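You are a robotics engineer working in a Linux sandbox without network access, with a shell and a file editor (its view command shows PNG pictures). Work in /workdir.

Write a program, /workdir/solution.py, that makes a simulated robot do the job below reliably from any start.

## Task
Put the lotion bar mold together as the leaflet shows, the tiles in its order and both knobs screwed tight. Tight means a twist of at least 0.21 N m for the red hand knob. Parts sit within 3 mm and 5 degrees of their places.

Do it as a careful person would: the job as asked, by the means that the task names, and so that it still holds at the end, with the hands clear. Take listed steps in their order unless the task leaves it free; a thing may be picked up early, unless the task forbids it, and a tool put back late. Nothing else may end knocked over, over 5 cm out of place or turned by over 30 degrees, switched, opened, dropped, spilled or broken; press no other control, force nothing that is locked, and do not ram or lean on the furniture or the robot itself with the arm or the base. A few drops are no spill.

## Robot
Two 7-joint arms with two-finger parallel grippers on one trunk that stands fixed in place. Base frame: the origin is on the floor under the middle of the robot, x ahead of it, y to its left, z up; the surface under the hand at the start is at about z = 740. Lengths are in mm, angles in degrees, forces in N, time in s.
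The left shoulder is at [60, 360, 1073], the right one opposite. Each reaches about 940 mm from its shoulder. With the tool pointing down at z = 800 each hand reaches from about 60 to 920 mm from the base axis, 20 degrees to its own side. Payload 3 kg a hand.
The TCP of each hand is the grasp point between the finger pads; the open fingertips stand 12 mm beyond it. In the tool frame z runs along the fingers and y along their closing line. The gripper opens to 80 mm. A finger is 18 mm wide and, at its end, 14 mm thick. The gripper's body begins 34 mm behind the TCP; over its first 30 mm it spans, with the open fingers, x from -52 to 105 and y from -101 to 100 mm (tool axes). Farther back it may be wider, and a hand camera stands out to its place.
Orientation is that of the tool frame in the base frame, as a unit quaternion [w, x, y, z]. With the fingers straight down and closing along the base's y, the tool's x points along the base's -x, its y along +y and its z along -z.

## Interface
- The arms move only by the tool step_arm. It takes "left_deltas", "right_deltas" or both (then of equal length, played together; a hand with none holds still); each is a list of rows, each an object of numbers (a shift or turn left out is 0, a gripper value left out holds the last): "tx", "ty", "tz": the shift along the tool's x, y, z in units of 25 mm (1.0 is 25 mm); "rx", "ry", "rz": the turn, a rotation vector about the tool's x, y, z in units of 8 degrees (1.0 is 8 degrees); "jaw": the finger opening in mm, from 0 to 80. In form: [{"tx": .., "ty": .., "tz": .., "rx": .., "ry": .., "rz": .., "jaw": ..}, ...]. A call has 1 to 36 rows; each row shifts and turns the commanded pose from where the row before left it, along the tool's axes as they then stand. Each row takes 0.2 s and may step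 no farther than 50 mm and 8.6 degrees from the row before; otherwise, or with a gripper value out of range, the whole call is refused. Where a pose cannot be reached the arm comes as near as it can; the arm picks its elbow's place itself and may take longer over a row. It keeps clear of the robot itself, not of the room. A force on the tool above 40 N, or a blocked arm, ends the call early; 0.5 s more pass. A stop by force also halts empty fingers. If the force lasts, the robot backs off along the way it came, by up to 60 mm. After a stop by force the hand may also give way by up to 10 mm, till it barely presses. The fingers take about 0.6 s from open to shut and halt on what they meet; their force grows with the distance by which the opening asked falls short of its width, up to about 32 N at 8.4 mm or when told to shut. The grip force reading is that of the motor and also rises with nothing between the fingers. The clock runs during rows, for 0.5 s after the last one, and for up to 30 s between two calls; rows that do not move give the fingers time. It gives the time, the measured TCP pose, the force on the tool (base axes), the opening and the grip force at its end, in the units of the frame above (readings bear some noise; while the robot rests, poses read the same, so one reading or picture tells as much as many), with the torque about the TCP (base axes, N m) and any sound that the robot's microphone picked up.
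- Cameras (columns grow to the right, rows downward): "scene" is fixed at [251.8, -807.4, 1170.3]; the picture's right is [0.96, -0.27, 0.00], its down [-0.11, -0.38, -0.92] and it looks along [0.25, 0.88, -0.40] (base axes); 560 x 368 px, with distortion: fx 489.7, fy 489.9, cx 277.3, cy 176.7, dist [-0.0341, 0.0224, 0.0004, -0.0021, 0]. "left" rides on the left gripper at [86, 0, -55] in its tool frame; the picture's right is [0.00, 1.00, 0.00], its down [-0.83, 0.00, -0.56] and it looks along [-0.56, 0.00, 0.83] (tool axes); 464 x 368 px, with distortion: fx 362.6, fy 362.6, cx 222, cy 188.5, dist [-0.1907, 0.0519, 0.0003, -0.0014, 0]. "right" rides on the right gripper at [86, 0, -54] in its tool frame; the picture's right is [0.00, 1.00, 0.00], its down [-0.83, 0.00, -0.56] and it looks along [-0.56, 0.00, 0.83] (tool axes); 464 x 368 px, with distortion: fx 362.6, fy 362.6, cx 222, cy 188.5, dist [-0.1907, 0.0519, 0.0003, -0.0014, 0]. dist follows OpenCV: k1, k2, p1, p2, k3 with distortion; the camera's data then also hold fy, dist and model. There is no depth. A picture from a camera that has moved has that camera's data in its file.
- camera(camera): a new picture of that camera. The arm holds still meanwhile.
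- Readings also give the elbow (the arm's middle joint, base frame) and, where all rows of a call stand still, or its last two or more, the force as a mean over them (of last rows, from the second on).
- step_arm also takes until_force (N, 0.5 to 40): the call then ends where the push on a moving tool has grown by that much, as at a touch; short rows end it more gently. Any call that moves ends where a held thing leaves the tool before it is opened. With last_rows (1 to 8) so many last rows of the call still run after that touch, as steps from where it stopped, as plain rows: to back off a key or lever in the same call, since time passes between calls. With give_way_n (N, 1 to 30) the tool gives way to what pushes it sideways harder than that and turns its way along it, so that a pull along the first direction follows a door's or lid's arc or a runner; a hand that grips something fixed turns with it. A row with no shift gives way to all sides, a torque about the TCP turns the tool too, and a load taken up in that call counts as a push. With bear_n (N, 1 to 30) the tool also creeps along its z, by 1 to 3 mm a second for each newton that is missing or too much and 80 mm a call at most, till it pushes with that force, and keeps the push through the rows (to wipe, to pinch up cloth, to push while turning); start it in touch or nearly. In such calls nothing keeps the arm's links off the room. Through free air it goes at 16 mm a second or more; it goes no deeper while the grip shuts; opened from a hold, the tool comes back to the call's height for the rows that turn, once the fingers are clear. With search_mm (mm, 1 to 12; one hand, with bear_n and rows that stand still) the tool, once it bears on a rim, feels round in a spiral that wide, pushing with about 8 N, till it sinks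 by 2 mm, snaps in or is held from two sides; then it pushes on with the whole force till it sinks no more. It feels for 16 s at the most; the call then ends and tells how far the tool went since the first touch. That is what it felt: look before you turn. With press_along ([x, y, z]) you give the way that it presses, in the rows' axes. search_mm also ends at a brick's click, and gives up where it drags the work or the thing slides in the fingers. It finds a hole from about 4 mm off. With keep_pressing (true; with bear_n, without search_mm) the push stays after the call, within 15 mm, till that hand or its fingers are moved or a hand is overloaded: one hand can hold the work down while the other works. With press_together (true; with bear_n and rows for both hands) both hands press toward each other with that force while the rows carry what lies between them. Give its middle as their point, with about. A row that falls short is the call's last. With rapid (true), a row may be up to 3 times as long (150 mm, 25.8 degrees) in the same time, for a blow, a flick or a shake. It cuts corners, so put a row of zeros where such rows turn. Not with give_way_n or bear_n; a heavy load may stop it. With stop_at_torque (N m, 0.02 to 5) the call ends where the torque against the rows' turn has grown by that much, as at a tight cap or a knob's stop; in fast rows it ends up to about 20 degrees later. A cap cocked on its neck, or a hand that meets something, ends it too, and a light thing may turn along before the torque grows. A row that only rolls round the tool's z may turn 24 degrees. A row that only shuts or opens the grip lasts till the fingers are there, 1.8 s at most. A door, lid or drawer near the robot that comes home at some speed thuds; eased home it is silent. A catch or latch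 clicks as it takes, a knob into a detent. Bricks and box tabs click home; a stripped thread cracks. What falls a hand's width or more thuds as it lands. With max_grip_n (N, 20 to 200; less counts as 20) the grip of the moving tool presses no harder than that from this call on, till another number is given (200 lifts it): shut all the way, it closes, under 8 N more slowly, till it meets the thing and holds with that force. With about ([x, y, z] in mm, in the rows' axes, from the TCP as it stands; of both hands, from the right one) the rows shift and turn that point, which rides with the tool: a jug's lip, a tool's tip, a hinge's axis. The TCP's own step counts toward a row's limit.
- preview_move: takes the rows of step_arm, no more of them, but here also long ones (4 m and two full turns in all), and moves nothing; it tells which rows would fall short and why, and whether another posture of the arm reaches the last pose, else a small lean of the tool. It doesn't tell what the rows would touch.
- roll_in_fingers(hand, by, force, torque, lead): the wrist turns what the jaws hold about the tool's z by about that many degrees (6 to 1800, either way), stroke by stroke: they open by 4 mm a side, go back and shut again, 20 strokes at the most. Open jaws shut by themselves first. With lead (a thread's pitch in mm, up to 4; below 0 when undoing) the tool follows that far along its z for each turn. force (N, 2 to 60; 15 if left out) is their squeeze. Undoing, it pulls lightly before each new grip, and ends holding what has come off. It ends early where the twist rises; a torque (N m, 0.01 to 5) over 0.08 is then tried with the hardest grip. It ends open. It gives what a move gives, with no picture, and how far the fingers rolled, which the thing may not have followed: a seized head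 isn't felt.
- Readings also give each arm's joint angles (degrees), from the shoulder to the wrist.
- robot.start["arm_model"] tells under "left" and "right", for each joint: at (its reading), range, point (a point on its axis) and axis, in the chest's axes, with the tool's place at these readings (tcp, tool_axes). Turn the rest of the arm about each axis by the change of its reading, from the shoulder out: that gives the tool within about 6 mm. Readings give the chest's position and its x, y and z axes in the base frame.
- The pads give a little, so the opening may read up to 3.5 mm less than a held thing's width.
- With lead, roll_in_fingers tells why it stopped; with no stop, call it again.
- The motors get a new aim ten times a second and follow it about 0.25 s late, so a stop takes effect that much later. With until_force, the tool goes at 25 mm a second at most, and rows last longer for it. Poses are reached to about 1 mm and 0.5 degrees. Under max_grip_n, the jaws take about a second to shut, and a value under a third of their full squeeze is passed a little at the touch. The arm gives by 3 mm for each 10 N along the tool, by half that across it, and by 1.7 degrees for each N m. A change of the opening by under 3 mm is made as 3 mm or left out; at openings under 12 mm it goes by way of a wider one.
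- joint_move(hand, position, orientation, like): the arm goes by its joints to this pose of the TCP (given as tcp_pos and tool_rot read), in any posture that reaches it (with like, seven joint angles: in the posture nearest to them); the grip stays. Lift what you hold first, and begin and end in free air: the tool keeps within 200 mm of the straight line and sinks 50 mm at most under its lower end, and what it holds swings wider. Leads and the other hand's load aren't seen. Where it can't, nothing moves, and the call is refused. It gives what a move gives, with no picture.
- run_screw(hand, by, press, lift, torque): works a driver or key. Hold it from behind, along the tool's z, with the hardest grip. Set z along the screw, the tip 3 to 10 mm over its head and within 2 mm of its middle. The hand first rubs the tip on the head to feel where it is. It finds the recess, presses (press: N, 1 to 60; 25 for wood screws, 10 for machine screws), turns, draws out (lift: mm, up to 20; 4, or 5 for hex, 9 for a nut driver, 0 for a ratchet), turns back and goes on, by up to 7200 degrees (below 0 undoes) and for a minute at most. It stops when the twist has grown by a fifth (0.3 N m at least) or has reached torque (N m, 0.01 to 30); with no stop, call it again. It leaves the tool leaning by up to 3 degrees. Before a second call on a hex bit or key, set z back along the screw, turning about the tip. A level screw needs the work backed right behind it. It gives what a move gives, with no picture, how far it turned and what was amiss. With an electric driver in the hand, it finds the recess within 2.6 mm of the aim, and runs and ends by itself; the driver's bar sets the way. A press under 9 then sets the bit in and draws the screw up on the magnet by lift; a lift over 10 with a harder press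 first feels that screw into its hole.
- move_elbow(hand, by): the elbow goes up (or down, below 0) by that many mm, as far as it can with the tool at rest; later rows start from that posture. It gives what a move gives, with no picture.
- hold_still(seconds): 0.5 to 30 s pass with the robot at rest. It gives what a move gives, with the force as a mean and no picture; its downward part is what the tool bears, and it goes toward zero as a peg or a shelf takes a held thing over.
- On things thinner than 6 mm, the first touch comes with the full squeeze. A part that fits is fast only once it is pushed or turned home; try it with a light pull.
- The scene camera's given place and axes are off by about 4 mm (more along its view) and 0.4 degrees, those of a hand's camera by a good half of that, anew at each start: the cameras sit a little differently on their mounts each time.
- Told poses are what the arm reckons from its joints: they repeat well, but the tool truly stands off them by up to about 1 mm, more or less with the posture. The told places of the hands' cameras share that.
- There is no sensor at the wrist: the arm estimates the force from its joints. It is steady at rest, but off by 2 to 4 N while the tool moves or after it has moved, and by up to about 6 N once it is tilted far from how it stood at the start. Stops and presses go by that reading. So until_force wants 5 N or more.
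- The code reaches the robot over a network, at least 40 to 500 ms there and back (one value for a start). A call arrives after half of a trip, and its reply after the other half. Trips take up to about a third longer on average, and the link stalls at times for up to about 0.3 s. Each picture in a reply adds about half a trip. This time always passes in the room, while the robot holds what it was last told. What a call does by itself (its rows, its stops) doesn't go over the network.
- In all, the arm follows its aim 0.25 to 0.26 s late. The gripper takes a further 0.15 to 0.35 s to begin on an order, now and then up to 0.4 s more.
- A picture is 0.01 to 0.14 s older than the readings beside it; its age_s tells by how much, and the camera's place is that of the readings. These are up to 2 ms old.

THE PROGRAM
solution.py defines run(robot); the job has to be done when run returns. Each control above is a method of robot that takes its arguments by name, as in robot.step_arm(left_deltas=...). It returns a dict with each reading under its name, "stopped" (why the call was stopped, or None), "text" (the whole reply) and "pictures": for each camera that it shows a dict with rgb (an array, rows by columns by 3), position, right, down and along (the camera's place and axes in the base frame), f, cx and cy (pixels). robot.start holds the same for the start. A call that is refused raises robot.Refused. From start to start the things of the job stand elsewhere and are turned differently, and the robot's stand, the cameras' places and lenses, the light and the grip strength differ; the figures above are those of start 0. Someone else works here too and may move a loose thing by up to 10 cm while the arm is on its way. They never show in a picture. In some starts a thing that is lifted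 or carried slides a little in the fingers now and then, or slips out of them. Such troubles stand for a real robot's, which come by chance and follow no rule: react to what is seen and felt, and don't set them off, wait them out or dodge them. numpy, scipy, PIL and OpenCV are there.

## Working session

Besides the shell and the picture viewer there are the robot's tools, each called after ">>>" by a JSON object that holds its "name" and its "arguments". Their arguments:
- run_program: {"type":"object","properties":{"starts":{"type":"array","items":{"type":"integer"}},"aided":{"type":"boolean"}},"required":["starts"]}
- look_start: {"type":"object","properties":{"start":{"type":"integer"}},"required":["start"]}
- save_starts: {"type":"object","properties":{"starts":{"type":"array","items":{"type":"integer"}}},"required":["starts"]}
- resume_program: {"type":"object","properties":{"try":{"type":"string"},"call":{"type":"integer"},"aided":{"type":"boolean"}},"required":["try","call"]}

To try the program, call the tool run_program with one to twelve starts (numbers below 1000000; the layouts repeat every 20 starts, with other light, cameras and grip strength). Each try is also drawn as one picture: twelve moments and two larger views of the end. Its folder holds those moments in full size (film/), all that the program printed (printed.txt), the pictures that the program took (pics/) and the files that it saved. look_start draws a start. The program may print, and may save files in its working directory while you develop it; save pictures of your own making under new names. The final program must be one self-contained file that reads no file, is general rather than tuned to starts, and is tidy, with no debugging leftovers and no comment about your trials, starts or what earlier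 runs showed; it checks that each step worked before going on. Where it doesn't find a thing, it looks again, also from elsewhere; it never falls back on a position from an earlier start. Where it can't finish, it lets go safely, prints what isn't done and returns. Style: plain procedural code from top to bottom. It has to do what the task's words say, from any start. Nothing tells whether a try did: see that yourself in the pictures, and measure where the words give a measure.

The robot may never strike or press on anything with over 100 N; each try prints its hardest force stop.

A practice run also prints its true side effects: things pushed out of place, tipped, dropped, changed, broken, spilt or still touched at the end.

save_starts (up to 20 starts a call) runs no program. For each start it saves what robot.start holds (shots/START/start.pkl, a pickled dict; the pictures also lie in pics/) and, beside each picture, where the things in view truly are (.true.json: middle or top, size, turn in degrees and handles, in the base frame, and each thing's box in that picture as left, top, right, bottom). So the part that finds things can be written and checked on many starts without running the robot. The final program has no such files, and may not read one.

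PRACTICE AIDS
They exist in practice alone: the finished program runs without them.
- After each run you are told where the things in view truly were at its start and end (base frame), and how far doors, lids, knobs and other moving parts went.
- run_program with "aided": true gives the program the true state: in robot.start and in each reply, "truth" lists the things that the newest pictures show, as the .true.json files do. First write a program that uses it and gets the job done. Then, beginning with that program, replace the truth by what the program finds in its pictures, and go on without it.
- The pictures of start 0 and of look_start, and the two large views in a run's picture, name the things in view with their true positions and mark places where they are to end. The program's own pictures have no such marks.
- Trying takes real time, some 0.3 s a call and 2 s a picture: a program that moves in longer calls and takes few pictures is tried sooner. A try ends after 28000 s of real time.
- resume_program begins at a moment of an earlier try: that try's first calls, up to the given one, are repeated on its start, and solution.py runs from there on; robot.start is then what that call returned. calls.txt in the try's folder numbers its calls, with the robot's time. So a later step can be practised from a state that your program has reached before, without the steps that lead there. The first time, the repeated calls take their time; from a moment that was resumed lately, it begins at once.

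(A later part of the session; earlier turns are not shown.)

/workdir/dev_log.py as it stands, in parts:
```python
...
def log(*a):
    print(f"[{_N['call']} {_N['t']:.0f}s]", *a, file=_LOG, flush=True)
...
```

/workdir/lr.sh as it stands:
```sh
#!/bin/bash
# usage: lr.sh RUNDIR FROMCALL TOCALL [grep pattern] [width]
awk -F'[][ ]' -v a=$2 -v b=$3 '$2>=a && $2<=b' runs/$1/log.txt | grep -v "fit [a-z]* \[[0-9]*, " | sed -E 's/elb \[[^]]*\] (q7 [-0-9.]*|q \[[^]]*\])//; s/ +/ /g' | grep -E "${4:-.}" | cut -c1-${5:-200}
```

View /workdir/tmp/a.png

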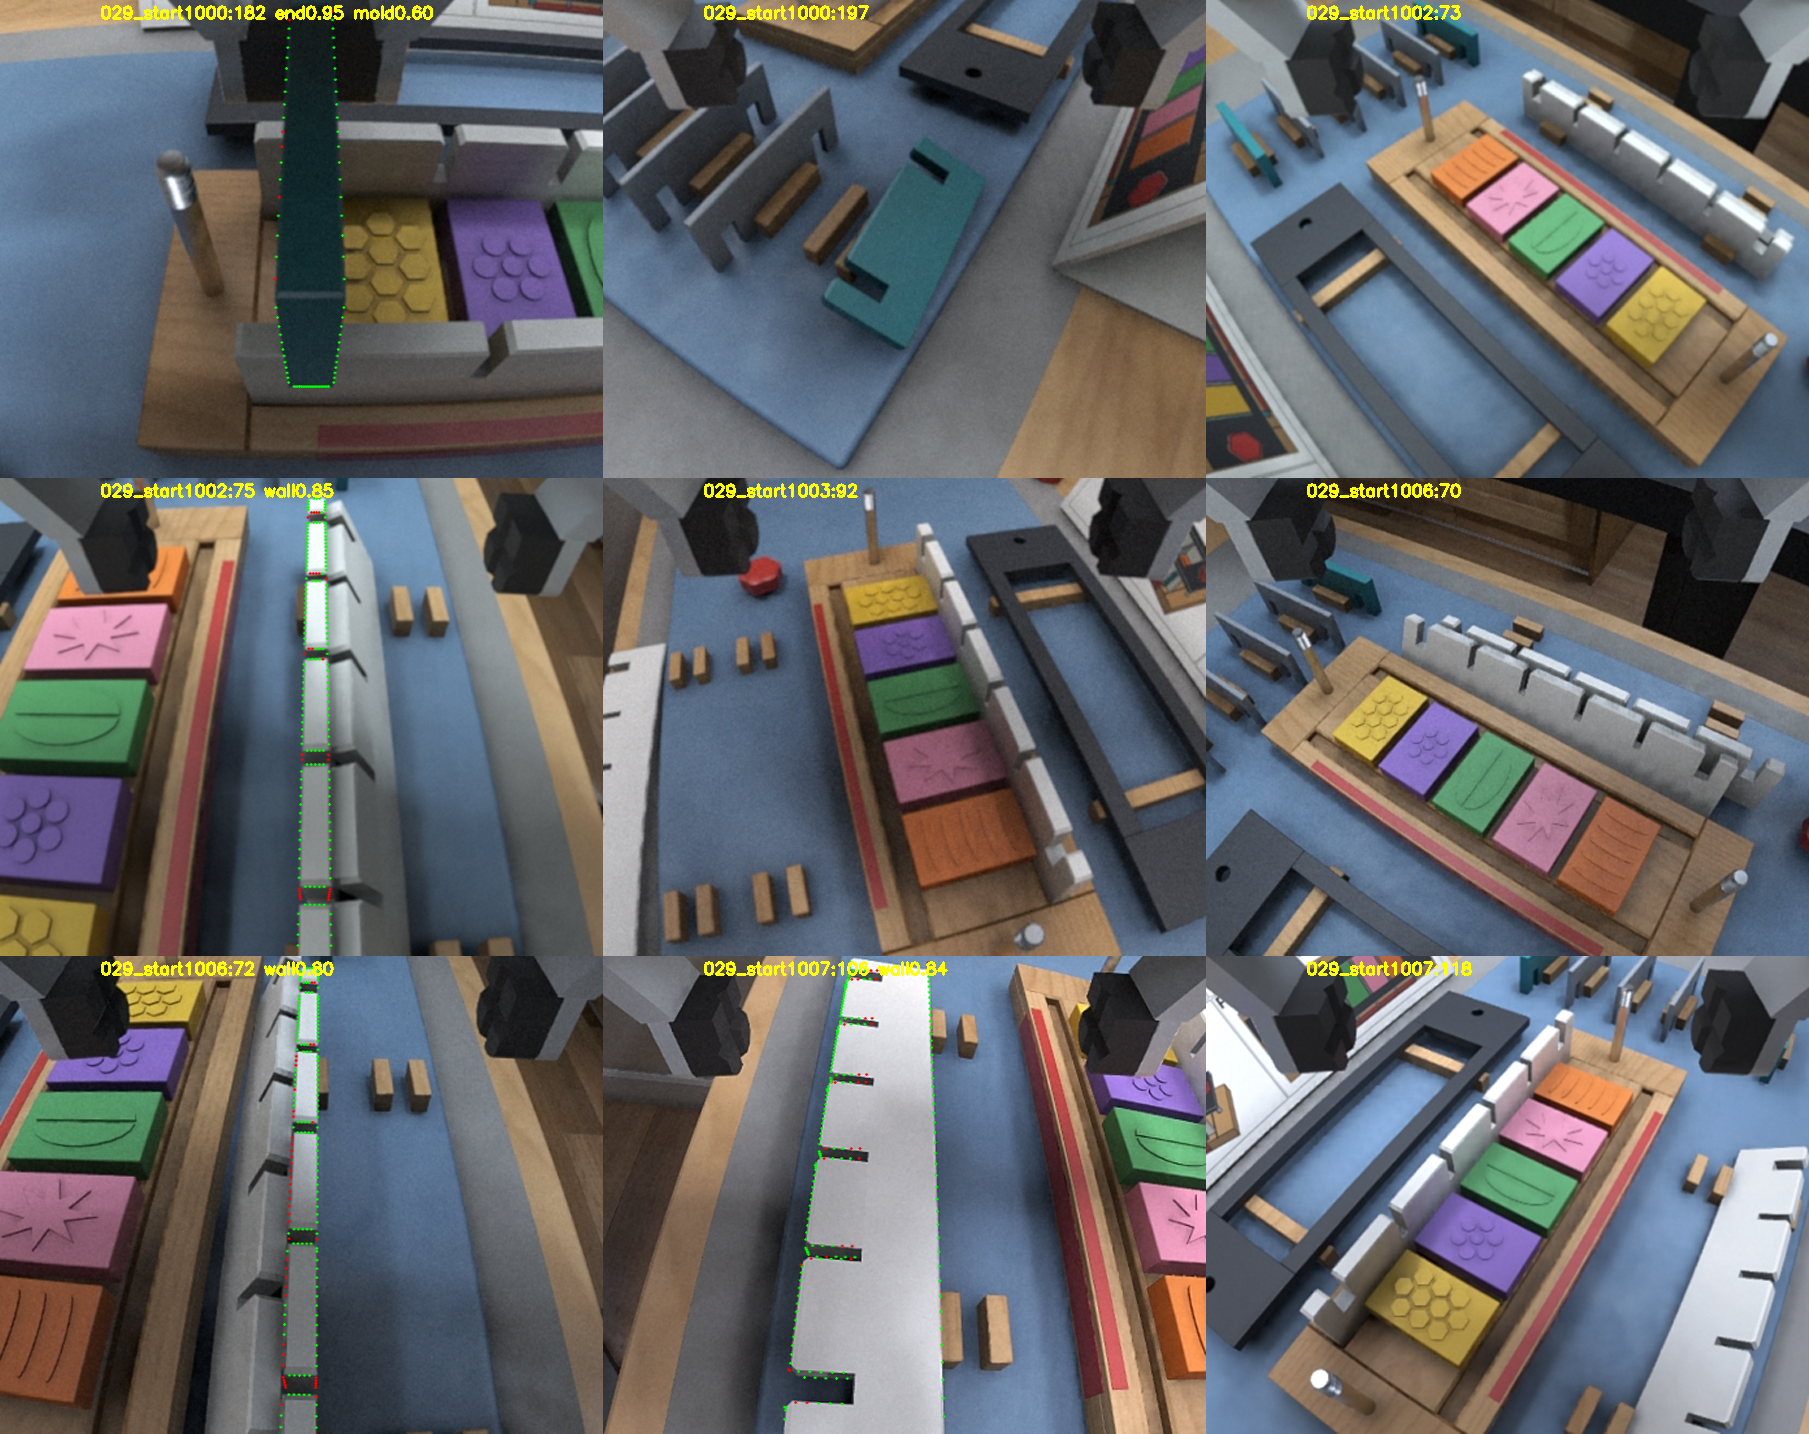

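```bash
cd /workdir && ./lr.sh 029_start1002 164 194 . 170; echo; ./lr.sh 029_start1007 150 180 . 170 | grep -v swing; python ov.py 3 1.3 029_start1002:52 029_start1002:53 029_start1002:55 029_start1007:48 029_start1007:49 029_start1007:51 029_start1001:70 029_start1001:71 029_start1001:73
```

```text
[164 279s] look 48
[164 279s] MISFIT [ ] pink tile <[561.9 50.1 769.9] h0.0 l0.3> <[40. 0. 20.] h90.0 l0.0> -> <[ 0.4 -0.3 -0.1] h-0.1 l0.2> (0.8s)
[164 279s] SITS pink tile <[561.9 50.1 769.9] h0.0 l0.3> <[40. 0. 20.] h90.0 l0.0> <[ 0.4 -0.3 -0.1] h-0.1 l0.2> -> True (0.0s)
[164 279s] SEE_HOME pink tile <[561.9 50.1 769.9] h0.0 l0.3> <[40. 0. 20.] h90.0 l0.0> -> seated (1.1s)
[164 279s] INSERT -> seated (1.5s)
[164 279s] MOUNT tile orange
[165 283s] move l [506.3 391.5 867.8] miss [-0.17 0.75 -0.24 -0.09 -0.07 0.05] F [ 1.3 0.7 -1.3] w 79.8 {} 
[166 283s] look 49
[167 286s] move l [476.1 379. 867.8] miss [ 0.57 -0.12 -0.14 0.14 0.08 -0.02] F [0.5 0.1 0.3] w 79.8 {} 
[168 286s] look 50
[168 286s] INSPECT orange tile <[500.9 365.7 749.8] h71.9 l0.0> -> True (0.9s)
[168 286s] CHOOSE -> PLAN orange tile <[500.9 365.7 749.8] h71.9 l0.0> left cost 3.3 grip <[-0. -0.9 14.4] h90.0 l172.5> w54 tilt None seat <[80. 0. 20.] h90.0 l0.0> (0.4
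[169 289s] move l [501.8 365.4 850. ] miss [ 0.04 -0.8 -0.46 -0.17 0.22 0.11] F [ 0.2 -0.8 1.2] w 79.8 {} 
[170 289s] look 51
[170 289s] fit tile [51] [0.1 0.75 1.4 0. 0. 0.1 ] 0.98
[171 290s] move l [501.8 365. 849.8] miss [ 0.02 -0.4 -0.13 -0.08 0.1 -0.08] F [ 0.2 -0.7 1.2] w 64.8 {'jaw': 65.0, 'rest': 0} 
[172 292s] move l [501.1 365.7 787.7] miss [ 0.02 0.06 -0.43 -0.12 -0.26 -0.11] F [-0.1 -0.7 1.1] w 64.8 {'pace': 15, 'rest': 2} 
[173 292s] look 52
[174 295s] move l [501.3 365.6 765.1] miss [ 0.5 0.54 0.85 -0.12 -0.26 -0.13] F [0.1 0.3 1.1] w 64.8 {'pace': 5, 'until_force': 10} 
[175 297s] move l [501.6 365.8 765.5] miss [ 0.35 0.27 -0.48 0.29 -0.07 -0.04] F [0.2 0.3 0.3] w 53.7 {'jaw': 0, 'rest': 2} 
[176 299s] move l [501.8 366. 790.3] miss [-0.03 -0.26 0.36 0.15 -0.04 -0.02] F [0.6 0.4 0.1] w 53.7 {'pace': 8} 
[176 299s] PICK -> held (0.2s)
[177 303s] move l [561.6 9.2 827.4] miss [ 0.02 0.15 -0.8 -0.14 0.02 -0.01] F [ 1.3 -0.1 -0.8] w 53.7 {} 
[178 303s] look 53
[179 305s] move l [561.6 9.2 803.4] miss [ 0.22 0.05 -0.2 -0.14 0.02 -0.01] F [0.5 0.4 1. ] w 53.7 {'pace': 6, 'until_force': 15} 
[180 305s] look 54
[180 305s] EVENT slid(-0,0,-3)
[180 305s] fit mold [54] [-0.29 -0.15 -0.71 0.01 0.02 0.21] 0.32
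[180 305s] fit mold [54] [ 4.79 0.12 -1.34 0.01 0.02 0.13] 0.53
[181 306s] move l [561.9 4. 802.4] miss [-0.25 0.06 0.19 0. 0.11 -0.14] F [0.3 2.6 0.6] w 53.7 {'pace': 6, 'until_force': 15} 
[182 306s] look 55
[182 306s] fit mold [55] [ 0.11 0.11 0.22 0.01 -0.01 0.31] 0.36
[182 306s] fit mold [55] [-5.32 -0.18 -1.51 -0.02 0.04 -0.11] 0.71
[183 308s] move l [561.5 9.2 802.2] miss [-0.3 0.21 -0.16 -0.11 0. -0.03] F [0.1 1.1 1.2] w 53.7 {'pace': 6, 'until_force': 15} 
[184 308s] look 56
[184 308s] fit mold [56] [ 0.3 -0.14 -0.68 0. 0.02 0.2 ] 0.31
[184 308s] fit mold [56] [ 4.96 0.15 -1.38 0.01 0.03 0.08] 0.56
[184 308s] LINE_UP left <[80. 0. 20.] h90.0 l0.0> 54 -> <[561.8 4.2 786.4] h90.2 l174.8> (1.0s)
[185 310s] move l [561.8 4.2 794.4] miss [0.76 0.51 0.29 0.4 0.2 0.05] F [-0.9 0.1 1.4] w 53.7 {'pace': 5} 
[186 311s] move l [561.8 4.2 784.4] miss [ 0.36 -0.19 6.89 -0.08 0.04 0.05] F [ 1.3 -0.9 1.5] w 53.7 {'pace': 3, 'until_force': 8, 'rest': 0} NOT
[187 314s] EVENT bear(0,-0,-0)
[188 321s] REPLY step_arm {'bear_n': 10, 'press_along': [0.09180509435207049, 0.001607353843754801, 0.9957756981693361], 'search_mm': 3} stopped in row 8 (left hand): it 
[188 321s] EVENT search(-2,6,-5)
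[188 321s] PUSH_HOME left <[561.8 4.2 786.4] h90.2 l174.8> tile -> -0.61 (0.0s)
[189 322s] move l [560.8 9.4 785.7] miss [-0.1 0. -0.1 0. 0. 0. ] F [ 0.6 -0.4 1. ] w 59.7 {'jaw': 60.0, 'rest': 2} 
[190 324s] move l [560.7 12.8 820.5] miss [0.11 0.19 0.42 0. 0. 0. ] F [ 1. 0.5 -1.4] w 59.7 {'pace': 12} 
[191 326s] move l [554.9 31.9 894.9] miss [-0.23 0.09 -0.11 0.11 -0.23 0.11] F [0. 0.6 0.2] w 59.7 {} 
[192 327s] move l [554.8 32. 894.8] miss [-0.02 0.14 -0.05 0.06 -0.12 0.06] F [0. 0.2 0. ] w 79.8 {'jaw': 80.0} 
[193 327s] look 57
[194 330s] move l [585.1 19.4 894.9] miss [ 0.42 -0.08 -0.01 -0.06 0.22 0.13] F [0.3 0. 1.7] w 79.8 {} 

[150 228s] look 45
[150 228s] MEASURE_MOLD -> True (1.0s)
[150 228s] FOUND dark frame [776 139 760]; pale wall [523 139 751]; pale wall [569 139 751]; teal end [ 555 -105 751]; teal end [ 770 -104 751]; pale divider [ 641 -104 7
[150 228s] SEARCH_FOR green tile <[706. 221.9 749.9] h169.7 l0.2> -> None (10.0s)
[151 240s] move l [774.6 321. 864. ] miss [-0.57 0.03 -0.04 -0.06 0.1 0.1 ] F [-1. -0.6 -1.3] w 80.0 {} 
[152 240s] look 46
[153 243s] move l [742.2 316.7 864. ] miss [ 0.28 0.2 0.46 0.02 -0.26 0.23] F [ 0.9 -1.6 -1.6] w 80.0 {} 
[154 243s] look 47
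[154 243s] INSPECT green tile <[758. 298.3 761.8] h179.8 l14.3> -> True (1.0s)
[154 243s] CHOOSE -> PLAN green tile <[758. 298.3 761.8] h179.8 l14.3> left cost 3.8 grip <[ 0. 0.2 14.5] h-90.0 l165.0> w54 tilt None seat <[ 0. 0. 20.] h-90.0 l0.0> (1.
[155 247s] move l [757.9 301.7 850. ] miss [ 0.21 -0.26 -0.23 0.37 -0.12 -0.1 ] F [-0.9 -0.9 -1.1] w 80.0 {} 
[156 247s] look 48
[156 247s] fit tile [48] [ 0.32 -0.31 0.53 -0.01 0.1 0.06] 0.66
[157 249s] move l [758. 301.5 849.9] miss [ 0.1 -0.13 -0.01 0.02 -0.06 0.11] F [-0.8 -0.9 -1. ] w 65.0 {'jaw': 65.0, 'rest': 0} 
[158 250s] move l [757.5 302.1 798.3] miss [ 0.03 -0.1 0.57 -0.13 -0.2 -0.02] F [-0.9 -1.7 -0.9] w 65.0 {'pace': 15, 'rest': 2} 
[159 250s] look 49
[160 253s] move l [757.6 302.6 777.5] miss [ 0.02 -0.38 0.12 -0.08 0.28 -0.02] F [-0.8 -0.1 0.2] w 65.0 {'pace': 5, 'until_force': 10} 
[161 254s] move l [757.6 302.4 777.5] miss [ 0.01 0.21 0.06 -0.2 -0.02 -0.01] F [ 0.2 -0.4 -0.6] w 53.6 {'jaw': 0, 'rest': 2} 
[162 256s] move l [757.6 302.5 802.5] miss [-0.7 0. -0.27 -0.1 -0.01 -0. ] F [-0.7 0. -1.8] w 53.6 {'pace': 8} 
[162 256s] PICK -> held (0.2s)
[163 258s] move l [660.8 139. 825. ] miss [ 0.44 0.27 -0.04 -0.23 -0.11 -0.05] F [ 0.1 -1.3 0. ] w 53.6 {} 
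[164 258s] look 50
[165 260s] move l [660.8 139. 801. ] miss [ 0.34 -0.13 -0.34 0.18 0.14 -0.1 ] F [-1.9 -0.7 0.4] w 53.6 {'pace': 6, 'until_force': 15} 
[166 260s] look 51
[166 260s] fit mold [51] [ 0.24 -0.03 0.19 0. 0. -0.03] 0.79
[166 260s] fit mold [51] [ 0.3 -0.01 0.19 0. -0. -0.01] 0.79
[166 260s] LINE_UP left <[ 0. 0. 20.] h-90.0 l0.0> 54 -> <[660.8 138.9 785.2] h89.9 l165.1> (0.3s)
[167 262s] move l [660.8 138.9 793.2] miss [ 0.66 0.71 3.39 0.34 -0.01 -0.09] F [0.8 2.6 5.7] w 53.6 {'pace': 5} 
[168 263s] move l [660.8 138.9 783.2] miss [ 0.46 1.01 13.19 0.18 0.15 -0.07] F [-0.8 0.2 0.2] w 53.6 {'pace': 3, 'until_force': 8, 'rest': 0} NOT
[169 266s] EVENT bear(0,0,-0)
[170 282s] REPLY step_arm {'bear_n': 10, 'press_along': [-0.26210025302687534, -0.0010277029938347837, 0.9650401034101147], 'search_mm': 3} | the left tool went since the
[170 282s] EVENT search(-2,1,-0)
[170 282s] PUSH_HOME left <[660.8 138.9 785.2] h89.9 l165.1> tile -> 10.39 (0.0s)
[171 284s] move l [660.8 138.9 801.2] miss [-1.44 -1.09 -3.91 0.18 0.11 0.25] F [-2.8 0.7 -1.5] w 53.6 {'pace': 6} 
[172 285s] move l [660.8 138.9 825. ] miss [-0.24 -0.19 -2.13 0.18 -0.06 0.23] F [-0.6 -1. 0. ] w 53.6 {} 
[173 285s] look 52
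[174 287s] move l [660.8 138.9 801. ] miss [-0.24 -0.29 -0.93 0.02 0.33 -0.21] F [-1.1 -1. 2.2] w 53.6 {'pace': 6, 'until_force': 15} 
[175 287s] look 53
[175 287s] fit mold [53] [ 0.68 -0. 0.17 -0. 0. 0.04] 0.79
[175 287s] fit mold [53] [ 0.68 -0. 0.17 -0. 0. 0.04] 0.79
[175 287s] LINE_UP left <[ 0. 0. 20.] h-90.0 l0.0> 54 -> <[660.8 138.3 785.2] h90.0 l165.1> (0.3s)
[176 289s] move l [660.8 138.3 793.2] miss [ 0.85 0.64 3.49 -0.07 -0.15 0.26] F [-2.2 2.3 9.9] w 53.6 {'pace': 5} 
[177 290s] move l [660.8 138.3 783.2] miss [ 0.45 0.74 13.09 0.18 -0.08 0.35] F [-1.9 0.3 1.7] w 53.6 {'pace': 3, 'until_force': 8, 'rest': 0} NOT
[178 292s] EVENT bear(0,-0,-0)
[179 309s] REPLY step_arm {'bear_n': 10, 'press_along': [-0.25922027391678637, -0.0036491612122325767, 0.9658113341708896], 'search_mm': 3} | the left tool went since the
[179 309s] EVENT search(-2,2,-1)
[179 309s] PUSH_HOME left <[660.8 138.3 785.2] h90.0 l165.1> tile -> 9.59 (0.0s)
[180 311s] move l [660.8 138.3 801.2] miss [-2.25 1.14 -3.81 -0.06 0.06 1.18] F [-1.5 0.4 -2.9] w 53.6 {'pace': 6} 
```

View /workdir/tmp/a.png

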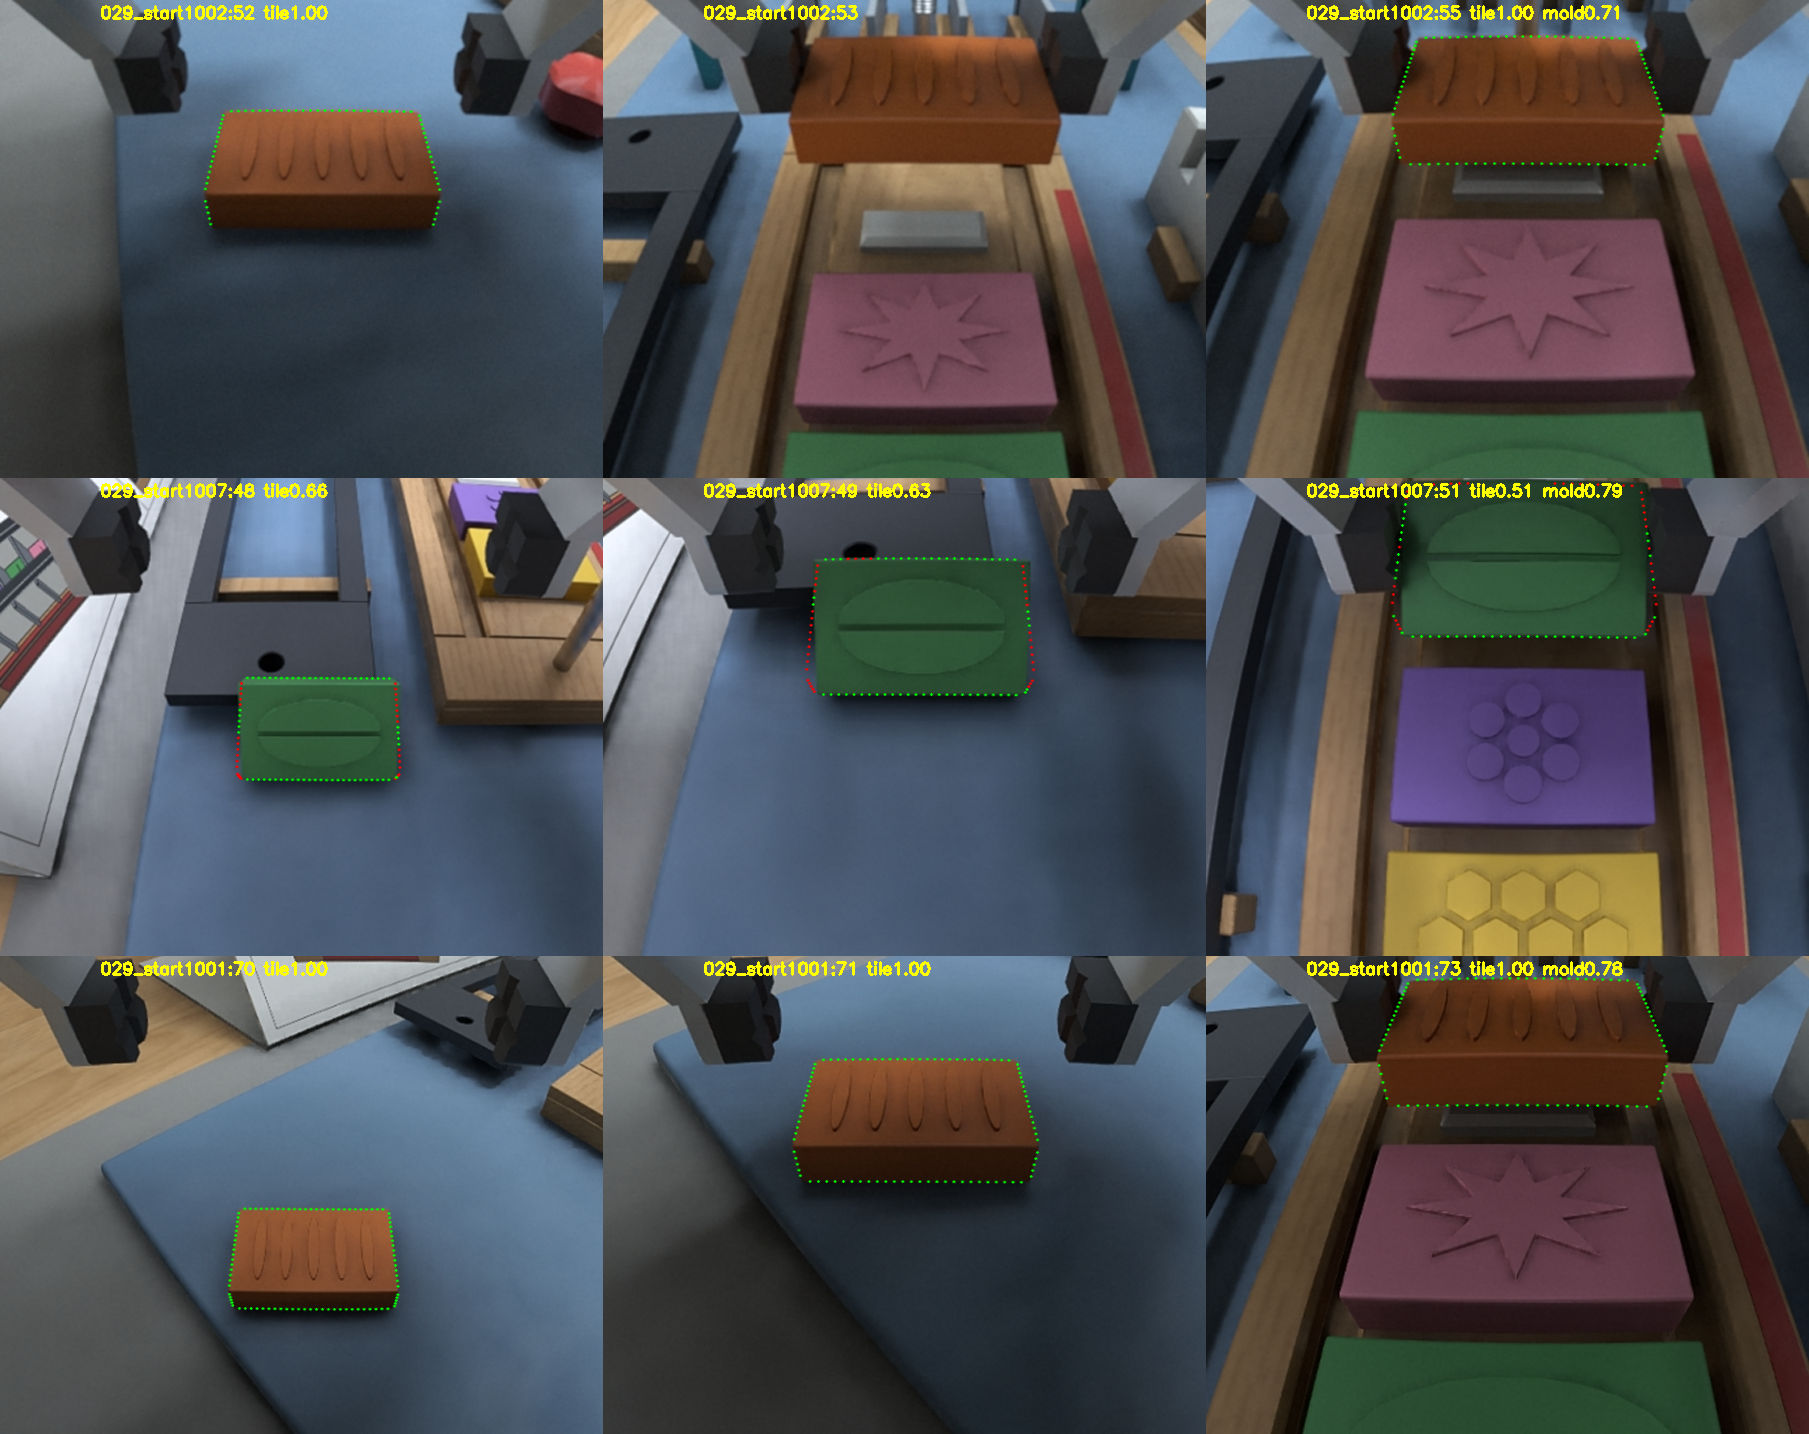

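```bash
cd /workdir && ./lr.sh 029_start1001 230 250 . 170 | grep -v swing; ./lr.sh 029_start1000 262 283 . 170; ./lr.sh 029_start1005 484 530 . 170 | grep -v swing | cut -c1-150 | head -50
```

```text
[230 357s] move l [717.9 428.5 850. ] miss [-0.21 -0.2 -0.26 0.03 -0.08 -0.09] F [ 0.2 -0.6 0.9] w 80.1 {} 
[231 357s] look 70
[231 357s] fit tile [70] [ 0.1 0.6 0.99 0. 0. -0.12] 1.0
[232 359s] move l [717.8 428.4 849.9] miss [-0.1 0.1 -0.13 -0.05 0.11 -0.05] F [ 0.2 -0.6 0.9] w 65.0 {'jaw': 65.0, 'rest': 0} 
[233 360s] move l [717.5 429. 787.9] miss [-0.41 -0.27 0.1 0.03 -0.08 0.03] F [0.7 0. 1. ] w 65.0 {'pace': 15, 'rest': 2} 
[234 360s] look 71
[235 362s] move l [717.6 428.9 765.4] miss [ 0.11 -0.74 -0.22 0.03 -0.09 0.01] F [ 1.3 -0.3 1.6] w 65.0 {'pace': 5, 'until_force': 10} 
[236 364s] move l [717.6 428.5 765.3] miss [-0.05 -0.37 -0.11 0.01 -0.04 0. ] F [ 1.1 -0.4 1.5] w 53.8 {'jaw': 0, 'rest': 2} 
[237 366s] move l [717.6 428.3 790.2] miss [ 0.58 -0.39 -0.46 0.01 -0.02 0. ] F [ 0.2 -1. 0. ] w 53.8 {'pace': 8} 
[237 366s] PICK -> held (0.2s)
[238 370s] move l [660.2 58. 824.4] miss [ 0.71 0.23 1. -0.32 -0. 0.11] F [ 1.4 0.5 -0.4] w 53.8 {} 
[239 370s] look 72
[240 372s] move l [660.2 58. 800.4] miss [-0.49 -0.07 0.5 -0.24 0.08 0.1 ] F [0.6 0.7 0. ] w 53.8 {'pace': 6, 'until_force': 15} 
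[241 372s] look 73
[241 372s] fit mold [73] [ 0.03 0.55 0.47 -0. 0. 0.08] 0.78
[241 372s] fit mold [73] [ 0.11 0.7 0.51 -0.02 0.03 -0.06] 0.77
[241 372s] LINE_UP left <[80. 0. 20.] h90.0 l0.0> 54 -> <[660.8 58.3 784.5] h90.1 l172.5> (0.4s)
[242 373s] move l [660.8 58.3 792.5] miss [ 0.14 -0.04 -0.18 0.13 0.09 0.02] F [-0.8 0.7 0. ] w 53.8 {'pace': 5} 
[243 375s] move l [660.8 58.3 782.5] miss [ 0.44 -0.14 5.42 0.13 0.09 0.02] F [ 0.5 1.1 -0.1] w 53.8 {'pace': 3, 'until_force': 8, 'rest': 0} NOT
[244 377s] EVENT bear(0,0,-0)
[245 384s] REPLY step_arm {'bear_n': 10, 'press_along': [0.12704536291028568, 0.0030934941576781713, 0.9918920838765122], 'search_mm': 3} stopped in row 8 (left hand): it
[245 384s] EVENT search(-3,-0,-3)
[245 384s] PUSH_HOME left <[660.8 58.3 784.5] h90.1 l172.5> tile -> 0.22 (0.0s)
[246 386s] move l [657.9 57.9 784.7] miss [ 0. 0. 0. -0. 0.01 0.16] F [ 1. 1.8 -0.1] w 59.8 {'jaw': 60.0, 'rest': 2} 
[247 387s] move l [657.9 62.2 819.5] miss [-0.11 0.35 0.36 -0.08 -0.08 0.09] F [ 1.3 -1.2 -0.3] w 59.8 {'pace': 12} 
[248 389s] move l [647.4 82.7 892.9] miss [ 0.39 -0.8 -0.08 0.1 -0.06 0.25] F [ 0.7 -1.3 1.3] w 59.8 {} 
[249 391s] move l [647.6 82.3 892.9] miss [ 0.19 0.4 -0.24 0.05 -0.03 -0.03] F [ 0.6 -0.7 1.8] w 79.8 {'jaw': 80.0} 
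[250 391s] look 74
[262 425s] look 81
[263 428s] move l [465.7 320. 866.5] miss [ 0.48 0.89 -0.1 -0.07 0.36 0. ] F [ 0.5 -0.2 0.9] w 79.9 {} 
[264 428s] look 82
[264 428s] INSPECT pink tile <[452.8 296.1 746. ] h41.0 l0.0> -> True (1.0s)
[264 428s] SEARCH_FOR pink tile <[452.8 296.1 746. ] h41.0 l0.0> -> None (1.0s)
[264 428s] CHOOSE -> PLAN pink tile <[452.8 296.1 746. ] h41.0 l0.0> left cost 4.1 grip <[-0. -2. 17.2] h90.0 l180.0> w54 tilt None seat <[40. 0. 20.] h90.0 l0.0> (0.4s)
[265 433s] move l [454.1 294.6 850. ] miss [-0.38 0.2 -0.2 -0.16 0.2 0.21] F [ 0.2 0. -0.1] w 79.9 {} 
[266 433s] look 83
[266 433s] fit tile [83] [ 0.07 0.99 1.14 -0. 0. 1.22] 0.73
[267 435s] move l [453.9 294.7 849.9] miss [-0.19 0.3 -0. -0.08 0.1 0.1 ] F [ 0.3 0. -0.2] w 65.0 {'jaw': 65.0, 'rest': 0} 
[268 437s] move l [453.6 295.4 786.4] miss [ 0.88 0.08 0.27 0.11 -0.05 -0.14] F [ 0.1 -0.1 2.3] w 65.0 {'pace': 15, 'rest': 2} 
[269 437s] look 84
[270 439s] move l [453.5 295.2 764.1] miss [ 0.11 -0.44 -0.07 0.11 -0.05 -0.18] F [ 0.4 -0.4 0.9] w 65.0 {'pace': 5, 'until_force': 10} 
[271 441s] move l [453.6 295. 764. ] miss [ 0.05 -0.22 -0.04 0.05 -0.02 -0.09] F [ 0.4 -0.3 0.8] w 53.5 {'jaw': 0, 'rest': 2} 
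[272 443s] move l [453.6 294.9 789. ] miss [ 0.03 -0.01 -0.32 0.03 -0.01 -0.05] F [ 1. 0.1 -0.1] w 53.5 {'pace': 8} 
[272 443s] PICK -> held (0.2s)
[273 448s] move l [ 511.8 -101.9 827.9] miss [ 0.06 -0.45 0.19 -0.09 0.15 0.11] F [ 1.8 -0.1 0.9] w 53.5 {} 
[274 448s] look 85
[275 450s] move l [ 511.8 -101.9 803.9] miss [ 0.36 -0.45 -0.11 -0.09 0.15 0.11] F [ 0.2 0.6 -0.8] w 53.5 {'pace': 6, 'until_force': 15} 
[276 450s] look 86
[276 450s] fit mold [86] [ 0.18 -0.11 -0.01 0. 0.01 -0.05] 0.76
[276 450s] fit mold [86] [ 0.19 -0.11 -0.01 0. 0.02 -0.06] 0.76
[276 450s] LINE_UP left <[40. 0. 20.] h90.0 l0.0> 54 -> <[ 511.6 -102.2 787.8] h90.0 l179.9> (0.4s)
[277 452s] move l [ 511.6 -102.2 795.8] miss [ 0.61 -0.14 0.59 -0.1 0.15 0.17] F [ 0.2 -0.7 1.1] w 53.5 {'pace': 5} 
[278 453s] move l [ 511.6 -102.2 785.8] miss [ 0.61 0.56 8.29 0.06 -0.17 0. ] F [0.3 0.9 1.5] w 53.5 {'pace': 3, 'until_force': 8, 'rest': 0} NOT
[279 456s] EVENT bear(0,-0,-3)
[280 473s] REPLY step_arm {'bear_n': 10, 'press_along': [-0.008486257344453626, -0.008486257344453626, 0.9999279808429044], 'search_mm': 3} | the left tool went since the
[280 473s] EVENT search(-4,2,-3)
[280 473s] PUSH_HOME left <[ 511.6 -102.2 787.8] h90.0 l179.9> tile -> 0.09 (0.0s)
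[281 475s] move l [508.7 -99.6 787.9] miss [-0.1 0. 0. 0. 0. 0. ] F [ 0.3 -0.9 -0.3] w 60.5 {'jaw': 60.0, 'rest': 2} 
[282 476s] move l [507.9 -99. 822.9] miss [ 0.58 1.44 -4.19 -0.07 0.57 -0.01] F [ 0.8 0.6 -0.3] w 60.5 {'pace': 12} 
[283 478s] move l [511.6 -72.8 893.4] miss [ 0.42 0.76 -2.03 0. 0.49 0.32] F [-0.2 0.9 0. ] w 60.5 {} 
[484 863s] look 136
[484 863s] MISFIT [ ] pale divider <[511. 81.3 770.2] h-178.4 l0.1> <[-20. 0. 20.] h-90.0 l0.0> -> <[-0.6 0. -0.4] h-0.0 l0.2> (1.8s)
[484 863s] SITS pale divider <[511. 81.3 770.2] h-178.4 l0.1> <[-20. 0. 20.] h-90.0 l0.0> <[-0.6 0. -0.4] h-0.0 l0.2> -> True (0.0s)
[484 863s] SEE_HOME pale divider <[511. 81.3 770.2] h-178.4 l0.1> <[-20. 0. 20.] h-90.0 l0.0> -> seated (2.2s)
[484 863s] INSERT -> seated (3.0s)
[484 863s] MOUNT divider pale
[484 863s] CHOOSE -> PLAN pale divider <[ 456.6 -186.1 752.9] h91.9 l0.0> right cost 1.2 grip <[-0. 0. 28.8] h180.0 l180.0> w4 tilt None seat <[20. 0.
[485 866s] move l [533.6 94.1 960. ] miss [-0.08 -0.03 -0.22 0.11 0.03 0.25] F [ 0.3 0.5 -3.3] w 80.0 {'rest': 0} 
[487 872s] move l [ 400. 380. 1060.] miss [-0.41 -0.48 -0.32 -0.23 0.34 0.34] F [1.3 1. 0.1] w 80.0 {} 
[489 876s] move r [ 456.6 -186.1 851.7] miss [-0.11 0.02 -0.1 -0.08 0.08 0.01] F [ 0.6 -1.5 1.6] w 80.0 {} 
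[490 876s] look 137
[490 876s] fit divider [137] [ 2.06 1.02 0.05 -0. 0. -0.5 ] 0.96
[491 878s] move r [ 456.5 -186.1 851.6] miss [-0.06 0.01 0.05 -0.04 0.04 0. ] F [ 0.6 -1.5 1.7] w 14.6 {'jaw': 15.0, 'rest': 0} 
[492 880s] move r [ 455.5 -184.1 803.7] miss [ 0.17 -0.3 0.15 -0.16 -0. 0.03] F [ 1.6 -1.6 1.7] w 14.6 {'pace': 15, 'rest': 2} 
[493 880s] look 138
[494 883s] move r [ 455.3 -184.3 781.6] miss [ 0.37 0.38 -0.39 0.08 -0.24 -0.43] F [-0.3 -0.8 1.3] w 14.6 {'pace': 5, 'until_force': 10} 
[495 885s] move r [ 455.5 -184.1 781.5] miss [ 0.18 0.19 -0.09 0.04 -0.12 -0.21] F [-0.3 -0.8 1.2] w 4.0 {'jaw': 0, 'rest': 2} 
[496 886s] move r [ 455.6 -184. 806.4] miss [-0.01 0.39 0.25 0.02 -0.06 -0.11] F [ 0.8 -1.4 -0.5] w 2.9 {'pace': 8} 
[496 886s] PICK -> held (0.2s)
[497 891s] move r [511.9 41.3 874.2] miss [-0.98 -0.64 0.55 0.06 0.06 0.41] F [ 0.3 -1.6 1.9] w 2.9 {} 
[498 891s] look 139
[499 893s] move r [511.9 41.3 850.2] miss [-0.78 -0.34 -0.15 0.06 0.06 -0.05] F [ 0.3 -0.2 0.9] w 2.9 {'pace': 6, 'until_force': 15} 
[500 893s] look 140
[500 893s] fit mold [140] [ 0.01 0.24 -0.61 -0.01 -0. -0.08] 0.4
[500 893s] fit mold [140] [-0.27 0.65 -1.22 0.01 0.04 0.08] 0.5
[500 893s] fit mold [140] [ 0.01 0.24 -0.61 -0.01 -0. -0.08] 0.4
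[500 893s] LINE_UP right <[20. 0. 20.] h90.0 l0.0> 4 -> <[512.5 41.5 800. ] h-178.3 l179.7> (1.2s)
[501 896s] move r [512.5 41.5 841. ] miss [-0.35 -0.16 0.19 0.03 0.06 -0.14] F [0.9 0.2 0.5] w 2.9 {'pace': 5} 
[502 899s] move r [512.5 41.5 798. ] miss [-0.55 0.54 20.39 0.03 0.18 -0.14] F [-1.2 -0.2 2.2] w 2.9 {'pace': 3, 'until_force': 8, 'rest': 0} NOT
[503 901s] EVENT bear(0,0,0)
[504 918s] REPLY step_arm {'bear_n': 10, 'press_along': [0.002089508965393133, -0.005968597379615791, 0.999980004698896], 'search_mm': 3} | the right 
[504 918s] EVENT search(-4,-3,-1)
[504 918s] PUSH_HOME right <[512.5 41.5 800. ] h-178.3 l179.7> divider -> 17.19 (0.0s)
[505 921s] move r [512.5 41.5 849. ] miss [-0.35 -0.86 -4.11 -0.44 0.28 0.89] F [-1.4 -0.8 1. ] w 2.9 {'pace': 6} 
[506 922s] move r [512.5 41.5 874.2] miss [-0.75 -0.39 -2.25 -0.39 0.17 0.32] F [-0.5 -1. -0.2] w 2.9 {} 
[507 922s] look 141
[508 924s] move r [512.5 41.5 850.2] miss [ 0.25 0.01 -0.85 -0.05 0.06 0.43] F [ 0.3 -1.4 1.2] w 2.9 {'pace': 6, 'until_force': 15} 
[509 924s] look 142
[509 924s] fit mold [142] [ 0.35 -0.37 0.35 0. -0. 0.07] 0.19
[509 924s] fit mold [142] [ 1.94 -3.02 -0.92 0. 0.05 -0.3 ] 0.65
[510 927s] move r [509.5 39.5 849.3] miss [ 0.31 -0.01 -0.2 -0.1 0.06 0.16] F [ 0.9 -1.1 0.3] w 2.9 {'pace': 6, 'until_force': 15} 
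[511 927s] look 143
[511 927s] fit mold [143] [-0.1 -0.17 -0.7 -0.03 0.03 -0.03] 0.6
[511 927s] fit mold [143] [-0.11 -0.2 -0.84 -0.01 0.04 0.02] 0.62
[511 927s] LINE_UP right <[20. 0. 20.] h90.0 l0.0> 4 -> <[509.3 39.6 800.3] h-178.5 l179.7> (1.4s)
[512 929s] move r [509.3 39.6 841.3] miss [ 0.4 0.19 -0.39 0.02 -0.07 0.13] F [-0.1 -1.1 0.8] w 2.9 {'pace': 5} 
[513 932s] move r [509.3 39.6 798.3] miss [-0.1 0.49 18.71 0.14 -0.41 0.13] F [-0.9 0.2 2.2] w 2.9 {'pace': 3, 'until_force': 8, 'rest': 0} NOT
[514 935s] EVENT bear(0,0,0)
[515 940s] REPLY step_arm {'bear_n': 10, 'press_along': [0.008082213830743406, -0.005886699039512266, 0.9999500110475583], 'search_mm': 3} stopped in 
[515 940s] EVENT search(-2,-2,-0)
```

```bash
cd /workdir && cat > st.py <<'E'
import sys,re,collections
C=collections.defaultdict(collections.Counter)
for run in sys.argv[1:]:
    ev=[]
    for l in open(run+'/log.txt'):
        if 'EVENT bear' in l: ev.append('bear')
        if 'EVENT search' in l: ev.append('search')
        m=re.search(r'PUSH_HOME (\w+) <.*> (\w+) -> (\S+)',l)
        if m:
            ok=float(m[3])<{'tile':4,'wall':4.5,'end':16,'divider':16,'frame':10,'knob':10}[m[2]]
            C[m[2]][(ev[-1] if ev else 'direct')+('' if ok else '-FAIL')]+=1; ev=[]
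for k,c in C.items(): print(k,dict(c))
E
python st.py runs/024_*; echo; python st.py runs/029_*; python ov.py 3 1.3 029_start1005:138 029_start1005:139 029_start1005:140 029_start1005:143 029_start1005:145 029_start1005:146
```

```text
tile {'direct': 51, 'bear': 5, 'search': 3}
wall {'direct': 16, 'bear': 6}
end {'direct': 21, 'search': 1}
divider {'direct': 28, 'bear': 12, 'search': 3}
frame {'direct': 7, 'search': 2, 'bear': 1}
knob {'direct': 14, 'bear': 5, 'search': 1}

tile {'direct': 27, 'search': 3, 'bear': 9, 'search-FAIL': 30}
wall {'direct': 8}
end {'direct': 5}
divider {'direct': 5, 'bear': 2, 'search-FAIL': 2, 'search': 1}
frame {'direct': 2}
knob {'direct': 4}
```

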